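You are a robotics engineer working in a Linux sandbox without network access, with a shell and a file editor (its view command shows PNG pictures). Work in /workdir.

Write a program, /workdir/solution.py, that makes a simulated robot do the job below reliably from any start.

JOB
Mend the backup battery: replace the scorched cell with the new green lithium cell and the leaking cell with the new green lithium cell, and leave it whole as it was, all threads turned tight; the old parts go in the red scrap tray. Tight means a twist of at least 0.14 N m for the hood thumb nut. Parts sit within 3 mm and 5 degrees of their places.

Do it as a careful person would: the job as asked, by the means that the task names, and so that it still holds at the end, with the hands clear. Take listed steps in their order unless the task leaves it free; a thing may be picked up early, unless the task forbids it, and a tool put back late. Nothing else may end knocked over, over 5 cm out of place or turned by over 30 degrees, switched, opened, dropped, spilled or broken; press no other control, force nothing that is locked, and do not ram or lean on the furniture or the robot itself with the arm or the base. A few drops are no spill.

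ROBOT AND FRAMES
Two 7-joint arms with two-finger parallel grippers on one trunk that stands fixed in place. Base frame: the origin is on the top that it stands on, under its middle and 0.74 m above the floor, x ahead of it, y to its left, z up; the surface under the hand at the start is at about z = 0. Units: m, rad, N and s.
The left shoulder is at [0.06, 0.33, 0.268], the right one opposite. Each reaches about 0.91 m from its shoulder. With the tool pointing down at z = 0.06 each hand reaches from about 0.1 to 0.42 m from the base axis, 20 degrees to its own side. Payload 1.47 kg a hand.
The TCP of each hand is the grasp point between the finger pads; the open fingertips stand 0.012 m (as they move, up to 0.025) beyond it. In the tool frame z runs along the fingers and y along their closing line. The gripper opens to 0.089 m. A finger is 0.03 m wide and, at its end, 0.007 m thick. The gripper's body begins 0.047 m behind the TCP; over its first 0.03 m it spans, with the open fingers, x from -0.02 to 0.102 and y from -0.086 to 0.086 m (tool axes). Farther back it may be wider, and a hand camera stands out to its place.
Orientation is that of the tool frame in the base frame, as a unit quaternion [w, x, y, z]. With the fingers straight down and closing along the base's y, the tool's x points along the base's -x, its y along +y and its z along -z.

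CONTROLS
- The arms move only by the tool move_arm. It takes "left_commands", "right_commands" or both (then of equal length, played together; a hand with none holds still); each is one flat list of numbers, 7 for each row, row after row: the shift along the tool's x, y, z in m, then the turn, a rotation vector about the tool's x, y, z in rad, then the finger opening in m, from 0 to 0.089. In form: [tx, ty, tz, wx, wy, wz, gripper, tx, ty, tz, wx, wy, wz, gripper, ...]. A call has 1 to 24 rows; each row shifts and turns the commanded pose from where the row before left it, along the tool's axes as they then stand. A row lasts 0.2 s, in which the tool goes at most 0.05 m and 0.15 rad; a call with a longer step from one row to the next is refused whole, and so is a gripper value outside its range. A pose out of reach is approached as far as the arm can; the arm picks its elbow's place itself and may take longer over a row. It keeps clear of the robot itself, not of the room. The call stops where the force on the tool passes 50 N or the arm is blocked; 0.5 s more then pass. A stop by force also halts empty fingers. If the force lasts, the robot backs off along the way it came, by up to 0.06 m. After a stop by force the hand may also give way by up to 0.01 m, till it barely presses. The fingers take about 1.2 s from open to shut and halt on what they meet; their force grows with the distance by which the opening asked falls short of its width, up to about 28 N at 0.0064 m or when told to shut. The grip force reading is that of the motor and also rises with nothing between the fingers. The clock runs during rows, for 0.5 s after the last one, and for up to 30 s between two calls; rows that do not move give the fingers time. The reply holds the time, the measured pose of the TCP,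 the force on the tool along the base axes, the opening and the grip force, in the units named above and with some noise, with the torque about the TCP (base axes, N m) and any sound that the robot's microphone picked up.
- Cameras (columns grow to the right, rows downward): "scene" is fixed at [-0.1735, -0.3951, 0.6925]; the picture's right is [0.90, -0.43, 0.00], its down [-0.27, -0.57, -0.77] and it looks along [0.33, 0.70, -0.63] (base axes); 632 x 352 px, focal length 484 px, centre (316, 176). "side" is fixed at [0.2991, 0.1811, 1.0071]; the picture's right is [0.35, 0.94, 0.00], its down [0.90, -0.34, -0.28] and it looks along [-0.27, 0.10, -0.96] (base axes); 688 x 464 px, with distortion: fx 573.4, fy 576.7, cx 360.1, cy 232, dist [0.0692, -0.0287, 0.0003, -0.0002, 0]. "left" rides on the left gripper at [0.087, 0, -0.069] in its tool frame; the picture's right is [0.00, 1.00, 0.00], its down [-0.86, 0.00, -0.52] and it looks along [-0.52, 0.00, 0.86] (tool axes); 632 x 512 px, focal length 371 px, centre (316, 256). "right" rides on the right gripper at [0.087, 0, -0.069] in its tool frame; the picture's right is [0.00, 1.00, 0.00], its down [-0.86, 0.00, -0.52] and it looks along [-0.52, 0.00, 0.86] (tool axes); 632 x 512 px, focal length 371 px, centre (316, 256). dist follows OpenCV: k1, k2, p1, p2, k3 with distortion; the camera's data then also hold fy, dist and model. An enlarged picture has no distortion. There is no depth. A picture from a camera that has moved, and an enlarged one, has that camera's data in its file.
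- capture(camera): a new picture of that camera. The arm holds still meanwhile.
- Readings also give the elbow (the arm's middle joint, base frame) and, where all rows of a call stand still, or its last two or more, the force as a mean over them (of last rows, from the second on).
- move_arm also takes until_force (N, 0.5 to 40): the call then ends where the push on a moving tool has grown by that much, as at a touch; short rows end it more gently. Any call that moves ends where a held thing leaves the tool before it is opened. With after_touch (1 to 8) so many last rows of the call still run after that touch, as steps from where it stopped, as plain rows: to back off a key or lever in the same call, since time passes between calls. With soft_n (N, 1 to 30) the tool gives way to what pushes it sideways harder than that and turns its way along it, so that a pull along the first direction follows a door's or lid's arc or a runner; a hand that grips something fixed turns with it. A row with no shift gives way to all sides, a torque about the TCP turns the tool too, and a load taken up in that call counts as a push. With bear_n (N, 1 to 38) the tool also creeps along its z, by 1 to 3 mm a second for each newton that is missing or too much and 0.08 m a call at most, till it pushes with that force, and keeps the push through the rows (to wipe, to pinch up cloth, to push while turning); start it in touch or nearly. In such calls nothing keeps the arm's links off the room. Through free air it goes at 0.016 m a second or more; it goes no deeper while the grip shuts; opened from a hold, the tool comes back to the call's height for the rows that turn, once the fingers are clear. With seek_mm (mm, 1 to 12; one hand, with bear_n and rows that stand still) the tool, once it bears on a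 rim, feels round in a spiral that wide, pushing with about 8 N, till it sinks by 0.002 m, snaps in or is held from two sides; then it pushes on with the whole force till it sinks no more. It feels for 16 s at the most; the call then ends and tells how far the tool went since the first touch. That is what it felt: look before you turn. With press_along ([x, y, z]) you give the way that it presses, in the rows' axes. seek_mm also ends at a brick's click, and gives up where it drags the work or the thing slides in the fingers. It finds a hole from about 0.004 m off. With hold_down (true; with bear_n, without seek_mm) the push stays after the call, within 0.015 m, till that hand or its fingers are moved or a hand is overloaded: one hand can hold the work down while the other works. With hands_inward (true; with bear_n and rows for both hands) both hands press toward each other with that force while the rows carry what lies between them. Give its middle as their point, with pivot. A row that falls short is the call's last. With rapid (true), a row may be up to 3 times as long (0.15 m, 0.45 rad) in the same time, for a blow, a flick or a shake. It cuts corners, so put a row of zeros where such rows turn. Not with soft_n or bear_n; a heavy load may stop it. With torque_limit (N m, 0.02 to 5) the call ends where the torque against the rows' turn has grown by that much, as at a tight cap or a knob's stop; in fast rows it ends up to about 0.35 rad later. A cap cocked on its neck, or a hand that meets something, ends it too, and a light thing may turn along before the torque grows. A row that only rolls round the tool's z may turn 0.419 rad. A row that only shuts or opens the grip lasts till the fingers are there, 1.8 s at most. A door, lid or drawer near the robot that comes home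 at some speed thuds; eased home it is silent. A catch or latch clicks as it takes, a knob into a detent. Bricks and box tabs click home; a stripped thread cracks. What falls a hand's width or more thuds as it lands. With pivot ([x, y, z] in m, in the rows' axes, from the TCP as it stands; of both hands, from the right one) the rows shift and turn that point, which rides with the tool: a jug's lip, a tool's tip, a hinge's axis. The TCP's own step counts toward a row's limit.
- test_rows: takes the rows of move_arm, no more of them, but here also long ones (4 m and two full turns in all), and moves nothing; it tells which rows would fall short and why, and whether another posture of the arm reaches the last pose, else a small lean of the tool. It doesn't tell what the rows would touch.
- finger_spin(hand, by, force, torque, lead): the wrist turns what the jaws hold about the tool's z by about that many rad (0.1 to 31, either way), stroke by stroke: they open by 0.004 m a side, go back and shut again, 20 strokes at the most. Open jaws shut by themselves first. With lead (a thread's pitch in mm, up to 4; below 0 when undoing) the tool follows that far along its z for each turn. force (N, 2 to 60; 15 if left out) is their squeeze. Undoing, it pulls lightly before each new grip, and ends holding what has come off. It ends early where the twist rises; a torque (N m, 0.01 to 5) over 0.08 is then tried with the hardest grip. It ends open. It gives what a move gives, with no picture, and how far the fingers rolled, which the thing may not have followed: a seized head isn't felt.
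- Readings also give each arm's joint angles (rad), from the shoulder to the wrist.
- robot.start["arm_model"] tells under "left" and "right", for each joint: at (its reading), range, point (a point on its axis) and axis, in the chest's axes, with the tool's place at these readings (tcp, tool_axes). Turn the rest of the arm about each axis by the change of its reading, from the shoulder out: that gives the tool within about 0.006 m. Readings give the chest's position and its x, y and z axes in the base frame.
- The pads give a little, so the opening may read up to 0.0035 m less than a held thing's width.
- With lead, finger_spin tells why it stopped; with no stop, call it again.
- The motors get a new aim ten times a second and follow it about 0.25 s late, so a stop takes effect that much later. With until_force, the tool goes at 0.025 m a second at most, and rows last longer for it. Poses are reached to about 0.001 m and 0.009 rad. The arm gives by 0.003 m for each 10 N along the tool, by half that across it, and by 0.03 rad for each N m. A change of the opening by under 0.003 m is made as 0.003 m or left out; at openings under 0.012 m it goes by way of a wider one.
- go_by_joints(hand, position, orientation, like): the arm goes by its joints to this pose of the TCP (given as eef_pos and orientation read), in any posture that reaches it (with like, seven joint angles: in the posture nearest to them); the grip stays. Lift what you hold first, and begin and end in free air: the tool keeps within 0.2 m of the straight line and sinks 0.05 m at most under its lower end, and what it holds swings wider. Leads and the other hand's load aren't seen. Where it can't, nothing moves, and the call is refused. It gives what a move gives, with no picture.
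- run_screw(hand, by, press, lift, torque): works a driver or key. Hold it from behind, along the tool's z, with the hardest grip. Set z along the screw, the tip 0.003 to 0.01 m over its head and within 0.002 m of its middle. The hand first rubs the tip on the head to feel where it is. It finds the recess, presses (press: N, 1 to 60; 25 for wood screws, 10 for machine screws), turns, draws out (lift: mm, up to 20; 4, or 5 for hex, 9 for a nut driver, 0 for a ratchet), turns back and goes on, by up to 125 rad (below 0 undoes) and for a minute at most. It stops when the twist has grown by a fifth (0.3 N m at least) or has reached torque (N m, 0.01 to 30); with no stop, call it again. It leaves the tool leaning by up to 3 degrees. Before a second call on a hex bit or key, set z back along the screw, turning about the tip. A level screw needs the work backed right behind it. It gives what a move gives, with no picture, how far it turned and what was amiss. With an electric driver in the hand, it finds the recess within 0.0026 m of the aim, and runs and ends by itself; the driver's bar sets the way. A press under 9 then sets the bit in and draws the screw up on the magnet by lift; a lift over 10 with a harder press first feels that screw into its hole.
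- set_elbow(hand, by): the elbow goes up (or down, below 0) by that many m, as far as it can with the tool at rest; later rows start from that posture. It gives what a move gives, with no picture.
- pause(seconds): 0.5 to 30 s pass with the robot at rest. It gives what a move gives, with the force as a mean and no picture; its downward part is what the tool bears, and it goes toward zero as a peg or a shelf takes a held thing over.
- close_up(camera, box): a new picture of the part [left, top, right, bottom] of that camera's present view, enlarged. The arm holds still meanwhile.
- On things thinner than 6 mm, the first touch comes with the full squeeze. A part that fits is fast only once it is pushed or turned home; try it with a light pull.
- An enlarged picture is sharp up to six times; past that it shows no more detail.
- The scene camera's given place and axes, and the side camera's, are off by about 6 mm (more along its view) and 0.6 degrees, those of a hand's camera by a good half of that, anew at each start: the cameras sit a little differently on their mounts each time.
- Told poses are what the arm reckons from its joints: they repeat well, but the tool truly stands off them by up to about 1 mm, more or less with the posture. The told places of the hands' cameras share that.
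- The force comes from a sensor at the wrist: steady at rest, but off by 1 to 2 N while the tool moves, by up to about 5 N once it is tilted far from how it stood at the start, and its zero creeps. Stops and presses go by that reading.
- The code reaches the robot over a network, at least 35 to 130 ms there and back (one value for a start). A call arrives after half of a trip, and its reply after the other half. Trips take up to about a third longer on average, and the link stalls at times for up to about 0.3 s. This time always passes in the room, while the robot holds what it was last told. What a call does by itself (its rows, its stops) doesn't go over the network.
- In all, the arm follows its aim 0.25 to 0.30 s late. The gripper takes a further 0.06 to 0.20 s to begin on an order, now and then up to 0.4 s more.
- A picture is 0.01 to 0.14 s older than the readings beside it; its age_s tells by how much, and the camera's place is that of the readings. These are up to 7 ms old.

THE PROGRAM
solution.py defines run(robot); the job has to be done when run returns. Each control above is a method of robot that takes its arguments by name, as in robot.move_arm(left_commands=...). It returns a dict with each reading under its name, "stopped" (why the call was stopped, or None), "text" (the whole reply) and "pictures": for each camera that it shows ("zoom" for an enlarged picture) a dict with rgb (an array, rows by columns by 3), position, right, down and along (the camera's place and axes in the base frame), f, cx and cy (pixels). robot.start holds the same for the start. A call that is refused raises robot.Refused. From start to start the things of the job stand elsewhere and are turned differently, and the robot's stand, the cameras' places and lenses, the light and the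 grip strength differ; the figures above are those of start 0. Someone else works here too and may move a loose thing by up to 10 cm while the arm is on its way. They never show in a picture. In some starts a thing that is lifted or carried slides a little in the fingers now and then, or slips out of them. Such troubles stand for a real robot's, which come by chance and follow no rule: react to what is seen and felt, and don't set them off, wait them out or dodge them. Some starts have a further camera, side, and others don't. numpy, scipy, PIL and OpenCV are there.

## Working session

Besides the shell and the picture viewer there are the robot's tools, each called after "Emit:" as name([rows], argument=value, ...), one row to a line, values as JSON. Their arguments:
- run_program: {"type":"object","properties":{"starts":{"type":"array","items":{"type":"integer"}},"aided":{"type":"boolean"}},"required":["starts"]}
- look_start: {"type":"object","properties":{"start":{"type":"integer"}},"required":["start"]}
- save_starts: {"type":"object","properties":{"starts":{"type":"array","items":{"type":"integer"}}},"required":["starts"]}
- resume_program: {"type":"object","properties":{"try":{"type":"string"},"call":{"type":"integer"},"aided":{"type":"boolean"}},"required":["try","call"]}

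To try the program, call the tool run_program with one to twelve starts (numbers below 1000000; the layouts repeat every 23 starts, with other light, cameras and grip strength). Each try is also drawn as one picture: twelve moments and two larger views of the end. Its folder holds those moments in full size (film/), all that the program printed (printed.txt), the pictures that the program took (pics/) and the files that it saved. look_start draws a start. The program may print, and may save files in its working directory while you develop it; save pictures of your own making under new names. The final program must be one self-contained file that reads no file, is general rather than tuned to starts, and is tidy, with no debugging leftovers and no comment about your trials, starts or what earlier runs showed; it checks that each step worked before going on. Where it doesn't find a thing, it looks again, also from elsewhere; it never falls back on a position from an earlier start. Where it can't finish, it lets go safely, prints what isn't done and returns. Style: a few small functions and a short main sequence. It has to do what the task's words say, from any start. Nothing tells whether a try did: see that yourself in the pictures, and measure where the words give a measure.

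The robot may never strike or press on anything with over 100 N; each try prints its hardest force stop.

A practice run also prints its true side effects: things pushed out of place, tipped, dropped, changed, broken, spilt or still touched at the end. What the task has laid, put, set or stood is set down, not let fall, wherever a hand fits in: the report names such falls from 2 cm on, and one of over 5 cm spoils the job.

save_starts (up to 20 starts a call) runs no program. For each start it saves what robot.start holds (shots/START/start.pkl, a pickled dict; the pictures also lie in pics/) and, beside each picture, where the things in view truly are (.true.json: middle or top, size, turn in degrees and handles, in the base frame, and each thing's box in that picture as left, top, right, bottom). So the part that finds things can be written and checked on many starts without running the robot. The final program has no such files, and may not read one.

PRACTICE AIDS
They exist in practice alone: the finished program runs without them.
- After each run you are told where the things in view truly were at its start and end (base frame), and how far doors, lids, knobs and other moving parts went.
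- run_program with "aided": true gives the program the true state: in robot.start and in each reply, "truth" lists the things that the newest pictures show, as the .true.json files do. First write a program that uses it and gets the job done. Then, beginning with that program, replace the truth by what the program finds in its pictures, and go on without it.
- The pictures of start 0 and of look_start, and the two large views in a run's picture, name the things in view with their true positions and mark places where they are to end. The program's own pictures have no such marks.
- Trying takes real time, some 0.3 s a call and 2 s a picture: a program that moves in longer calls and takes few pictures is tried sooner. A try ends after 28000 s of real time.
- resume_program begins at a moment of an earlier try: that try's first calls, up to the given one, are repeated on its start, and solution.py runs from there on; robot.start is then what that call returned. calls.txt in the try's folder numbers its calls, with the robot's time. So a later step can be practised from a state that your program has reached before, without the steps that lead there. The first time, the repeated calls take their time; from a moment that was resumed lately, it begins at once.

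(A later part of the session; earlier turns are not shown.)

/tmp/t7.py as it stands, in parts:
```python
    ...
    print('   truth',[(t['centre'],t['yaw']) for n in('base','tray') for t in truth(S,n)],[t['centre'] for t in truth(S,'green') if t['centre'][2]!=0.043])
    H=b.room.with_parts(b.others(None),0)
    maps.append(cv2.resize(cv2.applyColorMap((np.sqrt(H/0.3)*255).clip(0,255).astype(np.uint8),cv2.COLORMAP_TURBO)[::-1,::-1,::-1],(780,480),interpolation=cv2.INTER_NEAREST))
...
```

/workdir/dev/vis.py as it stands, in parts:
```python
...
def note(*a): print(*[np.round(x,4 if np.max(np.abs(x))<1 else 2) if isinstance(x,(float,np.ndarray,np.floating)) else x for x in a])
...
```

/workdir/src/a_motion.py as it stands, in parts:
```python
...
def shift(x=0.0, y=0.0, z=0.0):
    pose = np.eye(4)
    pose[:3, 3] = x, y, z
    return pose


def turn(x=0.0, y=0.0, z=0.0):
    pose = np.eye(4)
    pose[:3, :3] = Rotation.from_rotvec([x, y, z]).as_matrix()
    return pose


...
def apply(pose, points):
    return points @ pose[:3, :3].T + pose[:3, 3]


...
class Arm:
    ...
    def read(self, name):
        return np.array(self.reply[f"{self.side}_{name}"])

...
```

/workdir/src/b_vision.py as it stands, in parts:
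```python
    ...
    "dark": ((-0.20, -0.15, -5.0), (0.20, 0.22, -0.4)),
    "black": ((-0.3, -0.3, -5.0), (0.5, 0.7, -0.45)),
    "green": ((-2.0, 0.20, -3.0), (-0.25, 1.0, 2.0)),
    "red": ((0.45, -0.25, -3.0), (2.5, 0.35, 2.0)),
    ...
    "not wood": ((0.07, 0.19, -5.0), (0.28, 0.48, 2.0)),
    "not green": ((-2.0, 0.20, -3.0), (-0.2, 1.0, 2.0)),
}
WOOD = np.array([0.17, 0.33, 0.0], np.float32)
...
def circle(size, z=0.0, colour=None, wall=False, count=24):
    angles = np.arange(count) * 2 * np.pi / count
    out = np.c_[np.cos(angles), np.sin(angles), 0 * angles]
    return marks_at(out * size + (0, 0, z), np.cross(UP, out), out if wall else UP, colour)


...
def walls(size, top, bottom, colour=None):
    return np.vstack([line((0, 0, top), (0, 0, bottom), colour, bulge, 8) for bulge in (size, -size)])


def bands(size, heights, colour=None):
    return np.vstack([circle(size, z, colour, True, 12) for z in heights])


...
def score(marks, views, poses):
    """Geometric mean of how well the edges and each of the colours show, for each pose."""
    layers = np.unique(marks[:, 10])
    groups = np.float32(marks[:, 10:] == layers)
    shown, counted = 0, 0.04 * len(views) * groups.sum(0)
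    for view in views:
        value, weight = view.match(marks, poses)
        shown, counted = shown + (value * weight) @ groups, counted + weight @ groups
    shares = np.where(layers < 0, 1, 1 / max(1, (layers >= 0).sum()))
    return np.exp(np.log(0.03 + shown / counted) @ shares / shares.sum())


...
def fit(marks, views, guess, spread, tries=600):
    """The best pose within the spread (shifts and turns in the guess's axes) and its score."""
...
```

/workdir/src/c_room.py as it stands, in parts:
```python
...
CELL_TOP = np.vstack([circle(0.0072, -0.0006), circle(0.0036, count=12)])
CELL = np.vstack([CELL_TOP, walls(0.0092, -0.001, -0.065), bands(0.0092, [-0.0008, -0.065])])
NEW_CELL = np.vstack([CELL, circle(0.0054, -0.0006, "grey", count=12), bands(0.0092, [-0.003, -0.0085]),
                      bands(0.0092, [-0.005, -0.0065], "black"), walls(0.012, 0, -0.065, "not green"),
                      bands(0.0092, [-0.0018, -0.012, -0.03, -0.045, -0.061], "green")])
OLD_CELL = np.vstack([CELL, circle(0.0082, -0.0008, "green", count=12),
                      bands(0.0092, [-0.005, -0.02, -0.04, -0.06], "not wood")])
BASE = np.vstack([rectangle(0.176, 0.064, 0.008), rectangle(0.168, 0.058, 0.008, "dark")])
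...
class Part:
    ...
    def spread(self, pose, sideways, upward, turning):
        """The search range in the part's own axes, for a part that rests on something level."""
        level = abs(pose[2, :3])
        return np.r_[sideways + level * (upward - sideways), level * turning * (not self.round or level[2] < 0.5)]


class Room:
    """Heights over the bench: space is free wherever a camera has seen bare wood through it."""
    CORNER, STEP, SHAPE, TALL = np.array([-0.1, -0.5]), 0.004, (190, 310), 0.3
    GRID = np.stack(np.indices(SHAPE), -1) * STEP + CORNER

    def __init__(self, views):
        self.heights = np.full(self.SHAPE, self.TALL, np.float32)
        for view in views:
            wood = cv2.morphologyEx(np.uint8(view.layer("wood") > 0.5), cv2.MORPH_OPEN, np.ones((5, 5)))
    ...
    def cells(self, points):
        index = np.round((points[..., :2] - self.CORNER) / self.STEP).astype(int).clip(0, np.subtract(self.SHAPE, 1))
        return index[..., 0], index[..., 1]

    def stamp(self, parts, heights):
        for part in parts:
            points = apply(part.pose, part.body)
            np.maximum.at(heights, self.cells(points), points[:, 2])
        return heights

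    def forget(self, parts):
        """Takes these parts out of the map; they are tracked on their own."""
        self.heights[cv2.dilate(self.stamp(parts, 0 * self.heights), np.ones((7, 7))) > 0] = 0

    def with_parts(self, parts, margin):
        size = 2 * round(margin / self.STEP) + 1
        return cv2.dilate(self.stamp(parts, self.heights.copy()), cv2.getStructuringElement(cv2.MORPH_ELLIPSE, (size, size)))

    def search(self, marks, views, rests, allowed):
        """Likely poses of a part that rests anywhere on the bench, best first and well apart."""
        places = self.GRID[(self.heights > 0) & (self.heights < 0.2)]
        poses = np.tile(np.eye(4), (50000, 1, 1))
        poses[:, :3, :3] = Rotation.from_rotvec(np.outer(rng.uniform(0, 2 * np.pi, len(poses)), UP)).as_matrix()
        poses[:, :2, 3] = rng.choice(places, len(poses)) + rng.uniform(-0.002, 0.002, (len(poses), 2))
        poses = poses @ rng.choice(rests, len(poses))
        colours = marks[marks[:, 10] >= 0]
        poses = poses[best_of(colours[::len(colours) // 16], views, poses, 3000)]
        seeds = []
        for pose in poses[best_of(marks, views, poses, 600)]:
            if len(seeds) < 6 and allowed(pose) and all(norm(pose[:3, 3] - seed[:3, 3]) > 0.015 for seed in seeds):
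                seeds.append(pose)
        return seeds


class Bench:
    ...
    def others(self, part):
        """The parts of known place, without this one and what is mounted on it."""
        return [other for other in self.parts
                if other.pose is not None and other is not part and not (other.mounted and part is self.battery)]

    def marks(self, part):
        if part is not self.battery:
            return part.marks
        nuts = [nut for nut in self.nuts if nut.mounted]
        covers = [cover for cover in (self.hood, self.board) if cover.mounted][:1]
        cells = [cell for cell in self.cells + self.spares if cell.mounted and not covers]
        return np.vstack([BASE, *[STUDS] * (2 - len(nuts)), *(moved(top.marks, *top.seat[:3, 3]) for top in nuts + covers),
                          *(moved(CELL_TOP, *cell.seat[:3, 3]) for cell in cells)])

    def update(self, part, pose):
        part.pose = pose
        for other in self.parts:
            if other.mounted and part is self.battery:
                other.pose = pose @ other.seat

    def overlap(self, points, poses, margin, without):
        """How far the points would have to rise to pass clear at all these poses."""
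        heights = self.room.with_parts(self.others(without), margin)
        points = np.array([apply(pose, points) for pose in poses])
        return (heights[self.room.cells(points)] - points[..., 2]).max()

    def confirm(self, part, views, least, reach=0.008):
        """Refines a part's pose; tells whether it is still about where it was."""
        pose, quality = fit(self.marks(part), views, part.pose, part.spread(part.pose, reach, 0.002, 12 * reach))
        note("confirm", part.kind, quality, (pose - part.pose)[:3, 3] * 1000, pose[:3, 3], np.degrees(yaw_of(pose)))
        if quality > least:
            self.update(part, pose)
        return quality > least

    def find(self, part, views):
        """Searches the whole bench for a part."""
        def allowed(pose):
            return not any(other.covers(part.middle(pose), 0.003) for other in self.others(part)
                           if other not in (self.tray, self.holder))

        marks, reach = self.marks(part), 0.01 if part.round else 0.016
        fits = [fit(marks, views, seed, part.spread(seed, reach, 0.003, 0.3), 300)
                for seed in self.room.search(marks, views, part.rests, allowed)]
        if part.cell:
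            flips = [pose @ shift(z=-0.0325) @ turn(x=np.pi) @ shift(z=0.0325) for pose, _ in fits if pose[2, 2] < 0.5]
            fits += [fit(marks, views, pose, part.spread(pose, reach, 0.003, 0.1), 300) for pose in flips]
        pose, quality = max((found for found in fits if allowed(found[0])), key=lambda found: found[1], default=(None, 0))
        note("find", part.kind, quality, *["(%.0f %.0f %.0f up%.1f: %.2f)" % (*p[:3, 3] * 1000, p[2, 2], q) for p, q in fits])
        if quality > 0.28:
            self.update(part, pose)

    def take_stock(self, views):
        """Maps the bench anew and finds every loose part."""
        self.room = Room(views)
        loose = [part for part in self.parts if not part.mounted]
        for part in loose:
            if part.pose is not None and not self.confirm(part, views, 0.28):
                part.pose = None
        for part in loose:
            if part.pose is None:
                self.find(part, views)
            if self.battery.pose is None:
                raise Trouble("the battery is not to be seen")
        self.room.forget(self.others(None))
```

```bash
cd /workdir && python - <<'E'
b=open('src/b_vision.py').read()
b=b.replace("shares = np.where(layers < 0, 1, 1 / max(1, (layers >= 0).sum()))","shares = np.where(layers < 0, 1, groups.sum(0) / max(1, (marks[:, 10] >= 0).sum()))")
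open('src/b_vision.py','w').write(b)
c=open('src/c_room.py').read()
c=c.replace('circle(0.0054, -0.0006, "grey", count=12), bands(0.0092, [-0.003, -0.0085])','circle(0.005, 0, "not green", count=12), bands(0.0092, [-0.003, -0.0085])')
c=c.replace('bands(0.0092, [-0.005, -0.0065], "black")','bands(0.0092, [-0.005, -0.0058, -0.0065], "black")')
c=c.replace('[-0.0018, -0.012, -0.03, -0.045, -0.061]','[-0.0018, -0.012, -0.035, -0.061]')
open('src/c_room.py','w').write(c)
E
python /tmp/t7.py | grep -v -E "find (tray|holder)" | cut -c1-220
```

```text
find battery 0.5854 (161 168 -0 up1.0: 0.59) (161 168 -0 up1.0: 0.59) (161 168 -0 up1.0: 0.59) (168 167 0 up1.0: 0.43) (182 315 -0 up1.0: 0.28) (151 170 -0 up1.0: 0.37)
find new cell 0.4768 (207 379 64 up1.0: 0.48) (131 492 64 up1.0: 0.40) (289 -183 8 up0.0: 0.41) (289 -183 9 up0.0: 0.41) (276 -182 9 up0.0: 0.43) (286 -200 7 up0.0: 0.37) (222 -180 8 up-0.0: 0.31) (222 -180 8 up-0.0: 0.3
find new cell 0.4275 (289 -183 8 up0.0: 0.41) (131 492 64 up1.0: 0.41) (288 -191 6 up0.0: 0.39) (187 -181 9 up0.0: 0.39) (276 -182 9 up0.0: 0.43) (222 -180 7 up0.0: 0.31) (222 -180 8 up-0.0: 0.31) (222 -179 7 up-0.0: 0.3
018_start23 29.0
   truth [([0.161, 0.168, 0.054], -100.0), ([0.232, -0.02, 0.014], -94.0)] [[0.207, 0.379, 0.033], [0.131, 0.492, 0.033]]
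confirm new cell 0.6627 [0.1775 0.0958 0.7086] [0.2073 0.3788 0.0651] 94.94
confirm new cell 0.03 [ 2.11 -0.35 -0.6 ] [ 0.2778 -0.182   0.0084] -0.3494
     flipped 0.029999998676496453
find battery 0.5544 (83 149 0 up1.0: 0.55) (85 149 1 up1.0: 0.53) (72 151 -1 up1.0: 0.37) (83 149 -0 up1.0: 0.55) (82 292 -0 up1.0: 0.28) (54 151 -1 up1.0: 0.31)
find new cell 0.5027 (235 350 65 up1.0: 0.50) (188 410 71 up1.0: 0.50) (287 -233 6 up0.0: 0.40) (285 -244 7 up0.0: 0.39) (275 -233 7 up0.0: 0.42) (185 226 10 up0.0: 0.35) (222 -230 6 up-0.0: 0.29) (210 -236 4 up-0.0: 0.2
find new cell 0.4965 (235 350 65 up1.0: 0.50) (275 -232 7 up0.0: 0.42) (285 -248 7 up0.0: 0.39) (203 245 8 up0.0: 0.36) (280 -231 6 up0.0: 0.39) (185 226 10 up0.0: 0.35) (202 -230 6 up-0.0: 0.31) (212 -234 4 up-0.0: 0.27
018_start32 37.2
   truth [([0.083, 0.149, 0.054], -106.0), ([0.268, -0.038, 0.014], -112.0)] [[0.235, 0.35, 0.033], [0.189, 0.41, 0.039]]
confirm new cell 0.7298 [-0.0397  0.0561 -0.5056] [0.1881 0.4105 0.0704] -48.09
confirm new cell 0.7095 [-0.13 -0.51 -1.05] [0.2348 0.3498 0.0639] -46.09
find battery 0.5715 (281 91 -0 up1.0: 0.57) (281 91 -0 up1.0: 0.57) (279 91 -1 up1.0: 0.52) (273 87 -1 up1.0: 0.37) (309 -53 -0 up1.0: 0.27) (279 95 0 up1.0: 0.45)
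find new cell 0.5221 (118 246 9 up0.0: 0.52) (258 423 9 up0.0: 0.51) (275 -279 7 up0.0: 0.42) (283 -295 6 up0.0: 0.39) (285 -278 7 up0.0: 0.40) (234 338 9 up0.0: 0.36) (190 259 8 up-0.0: 0.40) (240 352 9 up-0.0: 0.44) (2
find new cell 0.5103 (275 -278 7 up0.0: 0.42) (274 -286 6 up0.0: 0.40) (258 423 9 up0.0: 0.51) (240 352 9 up0.0: 0.44) (237 341 9 up0.0: 0.36) (285 -297 12 up0.0: 0.38) (201 -279 6 up-0.0: 0.33) (201 -279 6 up-0.0: 0.33)
019_start15 30.3
   truth [([0.281, 0.09, 0.054], -72.0), ([0.236, -0.091, 0.014], -93.0)] [[0.15, 0.251, 0.009], [0.25, 0.392, 0.009]]
confirm new cell 0.6138 [-0.71  0.08 -1.75] [0.117  0.2456 0.0068] -169.77
     flipped 0.4628444628672641
confirm new cell 0.6373 [ 0.5073 -0.2144 -0.4875] [0.2584 0.4229 0.0085] 74.6
     flipped 0.5749637819400345
find battery 0.5752 (278 83 -0 up1.0: 0.58) (286 85 -1 up1.0: 0.37) (278 83 -0 up1.0: 0.58) (278 83 -0 up1.0: 0.58) (358 -16 -1 up1.0: 0.29) (356 -20 -1 up1.0: 0.29)
find new cell 0.5368 (293 347 9 up0.0: 0.54) (98 256 8 up0.0: 0.53) (288 -279 7 up0.0: 0.41) (285 -297 6 up0.0: 0.42) (218 347 8 up0.0: 0.47) (171 264 8 up0.0: 0.41) (219 347 9 up-0.0: 0.48) (171 265 8 up-0.0: 0.41) (213
find new cell 0.5304 (285 -298 6 up0.0: 0.42) (98 257 8 up0.0: 0.51) (275 -279 7 up0.0: 0.42) (171 264 8 up0.0: 0.41) (187 -280 7 up0.0: 0.38) (276 -296 6 up0.0: 0.40) (211 -289 3 up-0.0: 0.23) (171 264 8 up-0.0: 0.41) (
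019_start22 29.6
   truth [([0.278, 0.083, 0.054], -82.0), ([0.135, -0.054, 0.014], 164.0)] [[0.13, 0.259, 0.009], [0.261, 0.347, 0.009]]
confirm new cell 0.6704 [-0.79  1.02 -0.81] [0.2924 0.3476 0.0074] -0.3579
     flipped 0.5686463489084379
confirm new cell 0.6147 [-0.4054  0.9719 -0.174 ] [0.0973 0.2567 0.008 ] -174.9
     flipped 0.4762483683693353
```

```bash
cd /workdir && python - <<'E'
b=open('src/b_vision.py').read()
b=b.replace('''    "green": ((-2.0, 0.20, -3.0), (-0.25, 1.0, 2.0)),''','''    "green": ((-2.0, 0.18, -3.0), (-0.12, 1.0, 2.0)),''')
b=b.replace('''    "not green": ((-2.0, 0.20, -3.0), (-0.2, 1.0, 2.0)),
''','')
b=b.replace('"black": ((-0.3, -0.3, -5.0), (0.5, 0.7, -0.45))','"black": ((-0.3, -0.3, -5.0), (0.5, 0.7, -0.35))')
open('src/b_vision.py','w').write(b)
c=open('src/c_room.py').read()
old=c[c.index('CELL = np.vstack([CELL_TOP, walls'):c.index('BASE = ')]
new='''CELL = np.vstack([CELL_TOP, walls(0.0092, -0.001, -0.065), bands(0.0092, [-0.0008, -0.065])])
PLUS_END = np.vstack([bands(0.0092, [-0.003, -0.0085]), bands(0.0092, [-0.0018], "green"), bands(0.0092, [-0.0058], "black")])
NEW_CELL = np.vstack([CELL, PLUS_END, bands(0.0092, [-0.012, -0.028, -0.044, -0.061], "green")])
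OLD_CELL = np.vstack([CELL, circle(0.0082, -0.0008, "green", count=12),
                      bands(0.0092, [-0.005, -0.02, -0.04, -0.06], "not wood")])
'''
c=c.replace(old,new)
old=c[c.index('    def stamp('):c.index('    def with_parts')]
new='''    def stamp(self, points, heights):
        np.maximum.at(heights, self.cells(points), points[:, 2])
        return heights

    def footprint(self, points, margin):
        return grow(self.stamp(points + (0, 0, 1), 0 * self.heights), margin / self.STEP) > 0

    def agreement(self, points, known):
        """Near 1 where these points fill a bump of the map that has bare wood or known parts round it."""
        around = self.footprint(points, 0.016) & ~self.footprint(points, 0.008)
        bare = (self.heights == 0) | self.footprint(known, 0.008)
        return (self.heights[self.cells(points)] > 0).mean() * (0.4 + 0.6 * bare[around].mean())

'''
c=c.replace(old,new)
old=c[c.index('    def with_parts'):c.index('    def search')]
c=c.replace(old,'')
c=c.replace('''class Room:''','''def grow(image, size):
    return cv2.dilate(image, cv2.getStructuringElement(cv2.MORPH_ELLIPSE, (2 * round(size) + 1,) * 2))


class Room:''')
c=c.replace('''    def marks(self, part):''','''    def bodies(self, without):
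        return np.vstack([np.zeros((1, 3)), *(apply(part.pose, part.body) for part in self.others(without))])

    def heights(self, without, margin=0.0):
        return grow(self.room.stamp(self.bodies(without), self.room.heights.copy()), margin / Room.STEP)

    def marks(self, part):''')
c=c.replace('''        heights = self.room.with_parts(self.others(without), margin)
        points = np.array([apply(pose, points) for pose in poses])
        return (heights[self.room.cells(points)] - points[..., 2]).max()''','''        points = np.array([apply(pose, points) for pose in poses])
        return (self.heights(without, margin)[self.room.cells(points)] - points[..., 2]).max()''')
c=c.replace('''        self.room.forget(self.others(None))''','''        self.room.heights[self.room.footprint(self.bodies(None), 0.012)] = 0''')
old=c[c.index('        if part.cell:\n            flips'):c.index('        note("find"')]
new='''        fits = [(pose, quality * self.room.agreement(apply(pose, part.body), self.bodies(part)) * allowed(pose))
                for pose, quality in fits]
        pose, quality = max(fits, key=lambda found: found[1], default=(None, 0))
'''
c=c.replace(old,new)
c=c.replace('''        if quality > 0.28:
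            self.update(part, pose)
''','''        if quality > 0.28:
            self.update(part, pose)
            self.confirm(part, views, 0.28)
''')
c=c.replace('''        note("confirm"''','''        if part.kind == "new cell" and pose[2, 2] < 0.5:
            other = pose @ shift(z=-0.0325) @ turn(x=np.pi) @ shift(z=0.0325)
            both = np.array([pose, fit(part.marks, views, other, part.spread(other, 0.012, 0.002, 0.1))[0]])
            note("polarity", score(PLUS_END, views, both), score(part.marks, views, both))
            pose = both[score(PLUS_END, views, both).argmax()]
        note("confirm"''')
open('src/c_room.py','w').write(c)
E
sed -i 's/H=b.room.with_parts(b.others(None),0)/H=b.heights(None)/; /if P\[2,2\]<0.5:/,+1d' /tmp/t7.py
python /tmp/t7.py | grep -v -E "confirm (tray|holder|batt)" | cut -c1-200
```

```text
find battery 0.4883 (161 168 -0 up1.0: 0.49) (161 168 -0 up1.0: 0.49) (161 168 -0 up1.0: 0.49) (168 167 0 up1.0: 0.32) (182 315 -0 up1.0: 0.04) (151 170 -0 up1.0: 0.30)
find tray 0.7577 (232 -21 26 up1.0: 0.76) (232 -21 26 up1.0: 0.76) (233 -21 26 up1.0: 0.75) (232 -21 26 up1.0: 0.76) (241 -31 26 up1.0: 0.42) (215 -20 26 up1.0: 0.47)
find holder 0.6073 (226 473 17 up1.0: 0.61) (226 473 17 up1.0: 0.61) (227 469 20 up1.0: 0.53) (225 478 17 up1.0: 0.48) (222 500 17 up1.0: 0.24) (204 491 18 up1.0: 0.20)
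find new cell 0.2578 (207 379 65 up1.0: 0.25) (131 492 64 up1.0: 0.26) (290 -181 9 up0.0: 0.15) (276 -182 9 up0.0: 0.20) (275 -185 9 up0.0: 0.22) (187 -181 9 up0.0: 0.22)
find new cell 0.2691 (207 379 65 up1.0: 0.27) (131 492 64 up1.0: 0.26) (275 -182 9 up0.0: 0.20) (290 -183 9 up0.0: 0.15) (266 -180 8 up0.0: 0.21) (199 -180 8 up0.0: 0.21)
018_start23 23.2
   truth [([0.161, 0.168, 0.054], -100.0), ([0.232, -0.02, 0.014], -94.0)] [[0.207, 0.379, 0.033], [0.131, 0.492, 0.033]]
find battery 0.4638 (83 149 -0 up1.0: 0.46) (84 149 0 up1.0: 0.45) (64 158 -1 up1.0: 0.20) (81 147 -2 up1.0: 0.42) (87 293 0 up1.0: 0.14) (83 149 -0 up1.0: 0.46)
find tray 0.7667 (268 -38 26 up1.0: 0.77) (268 -38 26 up1.0: 0.77) (269 -36 28 up1.0: 0.71) (270 -38 27 up1.0: 0.73) (268 -39 25 up1.0: 0.74) (247 -29 26 up1.0: 0.37)
find holder 0.5049 (167 400 18 up1.0: 0.50) (166 400 17 up1.0: 0.49) (150 376 17 up1.0: 0.16) (169 393 23 up1.0: 0.37) (167 400 18 up1.0: 0.50) (174 356 20 up1.0: 0.14)
find new cell 0.4414 (188 410 71 up1.0: 0.44) (235 350 65 up1.0: 0.28) (288 -233 7 up0.0: 0.22) (187 -231 6 up0.0: 0.29) (275 -233 7 up0.0: 0.26) (275 -231 6 up0.0: 0.26)
confirm new cell 0.5441 [ 0.0081 -0.      0.0144] [0.1881 0.4104 0.0711] -33.59
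find new cell 0.3095 (235 350 65 up1.0: 0.31) (275 -235 7 up0.0: 0.26) (287 -240 6 up0.0: 0.21) (275 -233 7 up0.0: 0.26) (187 -232 6 up0.0: 0.27) (189 -222 12 up0.0: 0.19)
confirm new cell 0.5274 [-0.0059  0.0345 -0.1047] [0.2349 0.3503 0.065 ] 36.94
018_start32 25.7
   truth [([0.083, 0.149, 0.054], -106.0), ([0.268, -0.038, 0.014], -112.0)] [[0.235, 0.35, 0.033], [0.189, 0.41, 0.039]]
confirm new cell 0.7398 [-0.0547 -0.0208 -0.6579] [0.188  0.4103 0.0704] -33.59
confirm new cell 0.7124 [-0.02 -0.46 -1.14] [0.2349 0.3499 0.0639] 36.94
find battery 0.4854 (281 91 -0 up1.0: 0.48) (281 91 -0 up1.0: 0.49) (377 10 -0 up1.0: 0.11) (281 91 -0 up1.0: 0.48) (267 88 -1 up1.0: 0.22) (282 86 -0 up1.0: 0.38)
find tray 0.7337 (236 -91 26 up1.0: 0.73) (236 -91 26 up1.0: 0.73) (258 -92 26 up1.0: 0.41) (236 -90 27 up1.0: 0.69) (215 -90 25 up1.0: 0.42) (235 -102 25 up1.0: 0.50)
find holder 0.5805 (216 309 18 up1.0: 0.58) (216 309 18 up1.0: 0.58) (216 315 17 up1.0: 0.46) (216 309 18 up1.0: 0.58) (221 354 19 up1.0: 0.23) (215 296 19 up1.0: 0.32)
find new cell 0.4424 (118 245 9 up0.0: 0.28) (182 257 8 up0.0: 0.24) (275 -279 7 up0.0: 0.27) (258 423 9 up0.0: 0.44) (274 -288 6 up0.0: 0.26) (242 360 9 up0.0: 0.37)
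polarity [0.3738 0.2342] [0.5388 0.4623]
confirm new cell 0.5388 [ 0.0594 -0.0598 -0.0951] [0.2578 0.4231 0.0088] 75.17
find new cell 0.3293 (286 -279 7 up0.0: 0.21) (118 245 9 up0.0: 0.27) (187 -280 7 up0.0: 0.33) (190 259 8 up0.0: 0.25) (267 -278 7 up0.0: 0.30) (274 -294 6 up0.0: 0.25)
polarity [0.2684 0.1816] [0.4459 0.3887]
confirm new cell 0.4459 [-0.0194 -0.0353 -0.0324] [ 0.1867 -0.2799  0.0065] -179.62
019_start15 31.4
   truth [([0.281, 0.09, 0.054], -72.0), ([0.236, -0.091, 0.014], -93.0)] [[0.15, 0.251, 0.009], [0.25, 0.392, 0.009]]
polarity [0.6321 0.2318] [0.6379 0.5616]
confirm new cell 0.6379 [ 0.142  -0.0863 -0.2898] [0.2579 0.423  0.0085] 75.18
polarity [0.03 0.03] [0.03 0.03]
confirm new cell 0.03 [-3.36  4.4  -1.51] [ 0.1834 -0.2755  0.005 ] -179.33
find battery 0.4923 (278 83 -0 up1.0: 0.49) (278 79 -2 up1.0: 0.40) (278 83 -0 up1.0: 0.49) (286 84 -1 up1.0: 0.30) (267 82 -1 up1.0: 0.26) (358 -16 -0 up1.0: 0.11)
find tray 0.6861 (135 -55 25 up1.0: 0.69) (136 -53 26 up1.0: 0.66) (132 -55 23 up1.0: 0.65) (135 -55 25 up1.0: 0.68) (147 -59 24 up1.0: 0.49) (133 -58 23 up1.0: 0.61)
find holder 0.6045 (199 304 18 up1.0: 0.60) (198 304 18 up1.0: 0.60) (198 304 18 up1.0: 0.60) (198 312 17 up1.0: 0.41) (202 283 21 up1.0: 0.26) (179 284 17 up1.0: 0.22)
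find new cell 0.33 (268 -278 7 up0.0: 0.30) (293 347 8 up0.0: 0.33) (277 -285 11 up0.0: 0.26) (98 256 8 up0.0: 0.31) (227 345 8 up0.0: 0.27) (188 -280 7 up0.0: 0.32)
polarity [0.4686 0.1781] [0.5529 0.4792]
confirm new cell 0.5529 [ 0.0021  0.0003 -0.0737] [0.2931 0.3466 0.008 ] -0.2547
find new cell 0.3153 (275 -279 7 up0.0: 0.27) (188 -280 7 up0.0: 0.32) (276 -285 11 up0.0: 0.26) (98 258 8 up0.0: 0.30) (201 -280 6 up0.0: 0.29) (162 263 7 up0.0: 0.25)
polarity [0.2678 0.1747] [0.4376 0.3886]
confirm new cell 0.4376 [-0.0657  0.0521 -0.0148] [ 0.1875 -0.2798  0.007 ] -179.77
019_start22 27.2
   truth [([0.278, 0.083, 0.054], -82.0), ([0.135, -0.054, 0.014], 164.0)] [[0.13, 0.259, 0.009], [0.261, 0.347, 0.009]]
polarity [0.7019 0.2156] [0.6734 0.5704]
confirm new cell 0.6734 [-0.7148  0.5863  0.0484] [0.2924 0.3472 0.0081] -0.0717
polarity [0.03 0.03] [0.03 0.03]
confirm new cell 0.03 [ 1.47 -3.49 -0.04] [ 0.1889 -0.2833  0.007 ] -179.45
```

```bash
cd /workdir && python - <<'E'
c=open('src/c_room.py').read()
c=c.replace("return (self.heights[self.cells(points)] > 0).mean() * (0.4 + 0.6 * bare[around].mean())","return (grow(self.heights, 2)[self.cells(points)] > 0).mean() * (0.1 + 0.9 * bare[around].mean())")
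c=c.replace("around = self.footprint(points, 0.016) & ~self.footprint(points, 0.008)","around = self.footprint(points, 0.012) & ~self.footprint(points, 0.004)")
open('src/c_room.py','w').write(c)
E
python /tmp/t7.py | grep -E "find (new|batt)|start" | cut -c1-200
```

```text
find battery 0.5457 (161 168 -0 up1.0: 0.55) (161 168 -0 up1.0: 0.55) (161 168 -0 up1.0: 0.55) (168 167 0 up1.0: 0.33) (182 315 -0 up1.0: 0.09) (151 170 -0 up1.0: 0.30)
find new cell 0.4957 (207 379 65 up1.0: 0.50) (131 492 64 up1.0: 0.44) (289 -185 9 up0.0: 0.21) (187 -181 9 up0.0: 0.25) (199 -180 8 up0.0: 0.24) (264 -180 8 up0.0: 0.23)
find new cell 0.4406 (131 492 64 up1.0: 0.44) (276 -182 9 up0.0: 0.26) (289 -188 8 up0.0: 0.21) (187 -180 9 up0.0: 0.25) (290 -181 9 up0.0: 0.21) (276 -181 9 up0.0: 0.26)
018_start23 33.9
find battery 0.4907 (83 149 -0 up1.0: 0.49) (83 149 0 up1.0: 0.49) (87 149 3 up1.0: 0.36) (87 293 -0 up1.0: 0.12) (86 153 2 up1.0: 0.36) (81 144 -1 up1.0: 0.37)
find new cell 0.543 (235 350 65 up1.0: 0.53) (188 410 71 up1.0: 0.54) (275 -233 7 up0.0: 0.27) (187 -232 6 up0.0: 0.25) (278 -233 12 up0.0: 0.25) (189 -231 6 up0.0: 0.25)
find new cell 0.529 (235 350 65 up1.0: 0.53) (275 -232 7 up0.0: 0.26) (187 -232 6 up0.0: 0.25) (185 225 9 up0.0: 0.20) (188 -228 8 up0.0: 0.24) (275 -232 6 up0.0: 0.26)
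018_start32 34.0
find battery 0.5715 (281 91 -0 up1.0: 0.57) (280 91 -0 up1.0: 0.57) (281 91 -0 up1.0: 0.57) (274 88 -1 up1.0: 0.35) (377 15 -0 up1.0: 0.08) (320 -52 -0 up1.0: 0.07)
find new cell 0.5387 (258 423 9 up0.0: 0.54) (118 246 8 up0.0: 0.54) (286 -279 7 up0.0: 0.20) (242 360 9 up0.0: 0.46) (274 -279 6 up0.0: 0.25) (187 -277 8 up0.0: 0.24)
find new cell 0.5362 (275 -278 7 up0.0: 0.25) (118 246 9 up0.0: 0.54) (274 -286 6 up0.0: 0.18) (190 259 8 up0.0: 0.40) (186 -278 6 up0.0: 0.23) (265 376 6 up0.0: 0.17)
019_start15 27.1
find battery 0.5752 (278 83 -0 up1.0: 0.57) (286 85 -1 up1.0: 0.31) (275 83 -1 up1.0: 0.43) (278 83 -0 up1.0: 0.58) (278 84 -0 up1.0: 0.56) (356 -20 -1 up1.0: 0.09)
find new cell 0.5445 (275 -279 7 up0.0: 0.25) (276 -285 11 up0.0: 0.22) (187 -280 7 up0.0: 0.26) (293 347 8 up0.0: 0.54) (98 256 8 up0.0: 0.52) (219 347 9 up0.0: 0.48)
find new cell 0.5211 (98 256 8 up0.0: 0.52) (188 -280 7 up0.0: 0.26) (268 -278 7 up0.0: 0.26) (288 -279 8 up0.0: 0.21) (162 263 7 up0.0: 0.41) (274 -290 6 up0.0: 0.23)
019_start22 30.3
```

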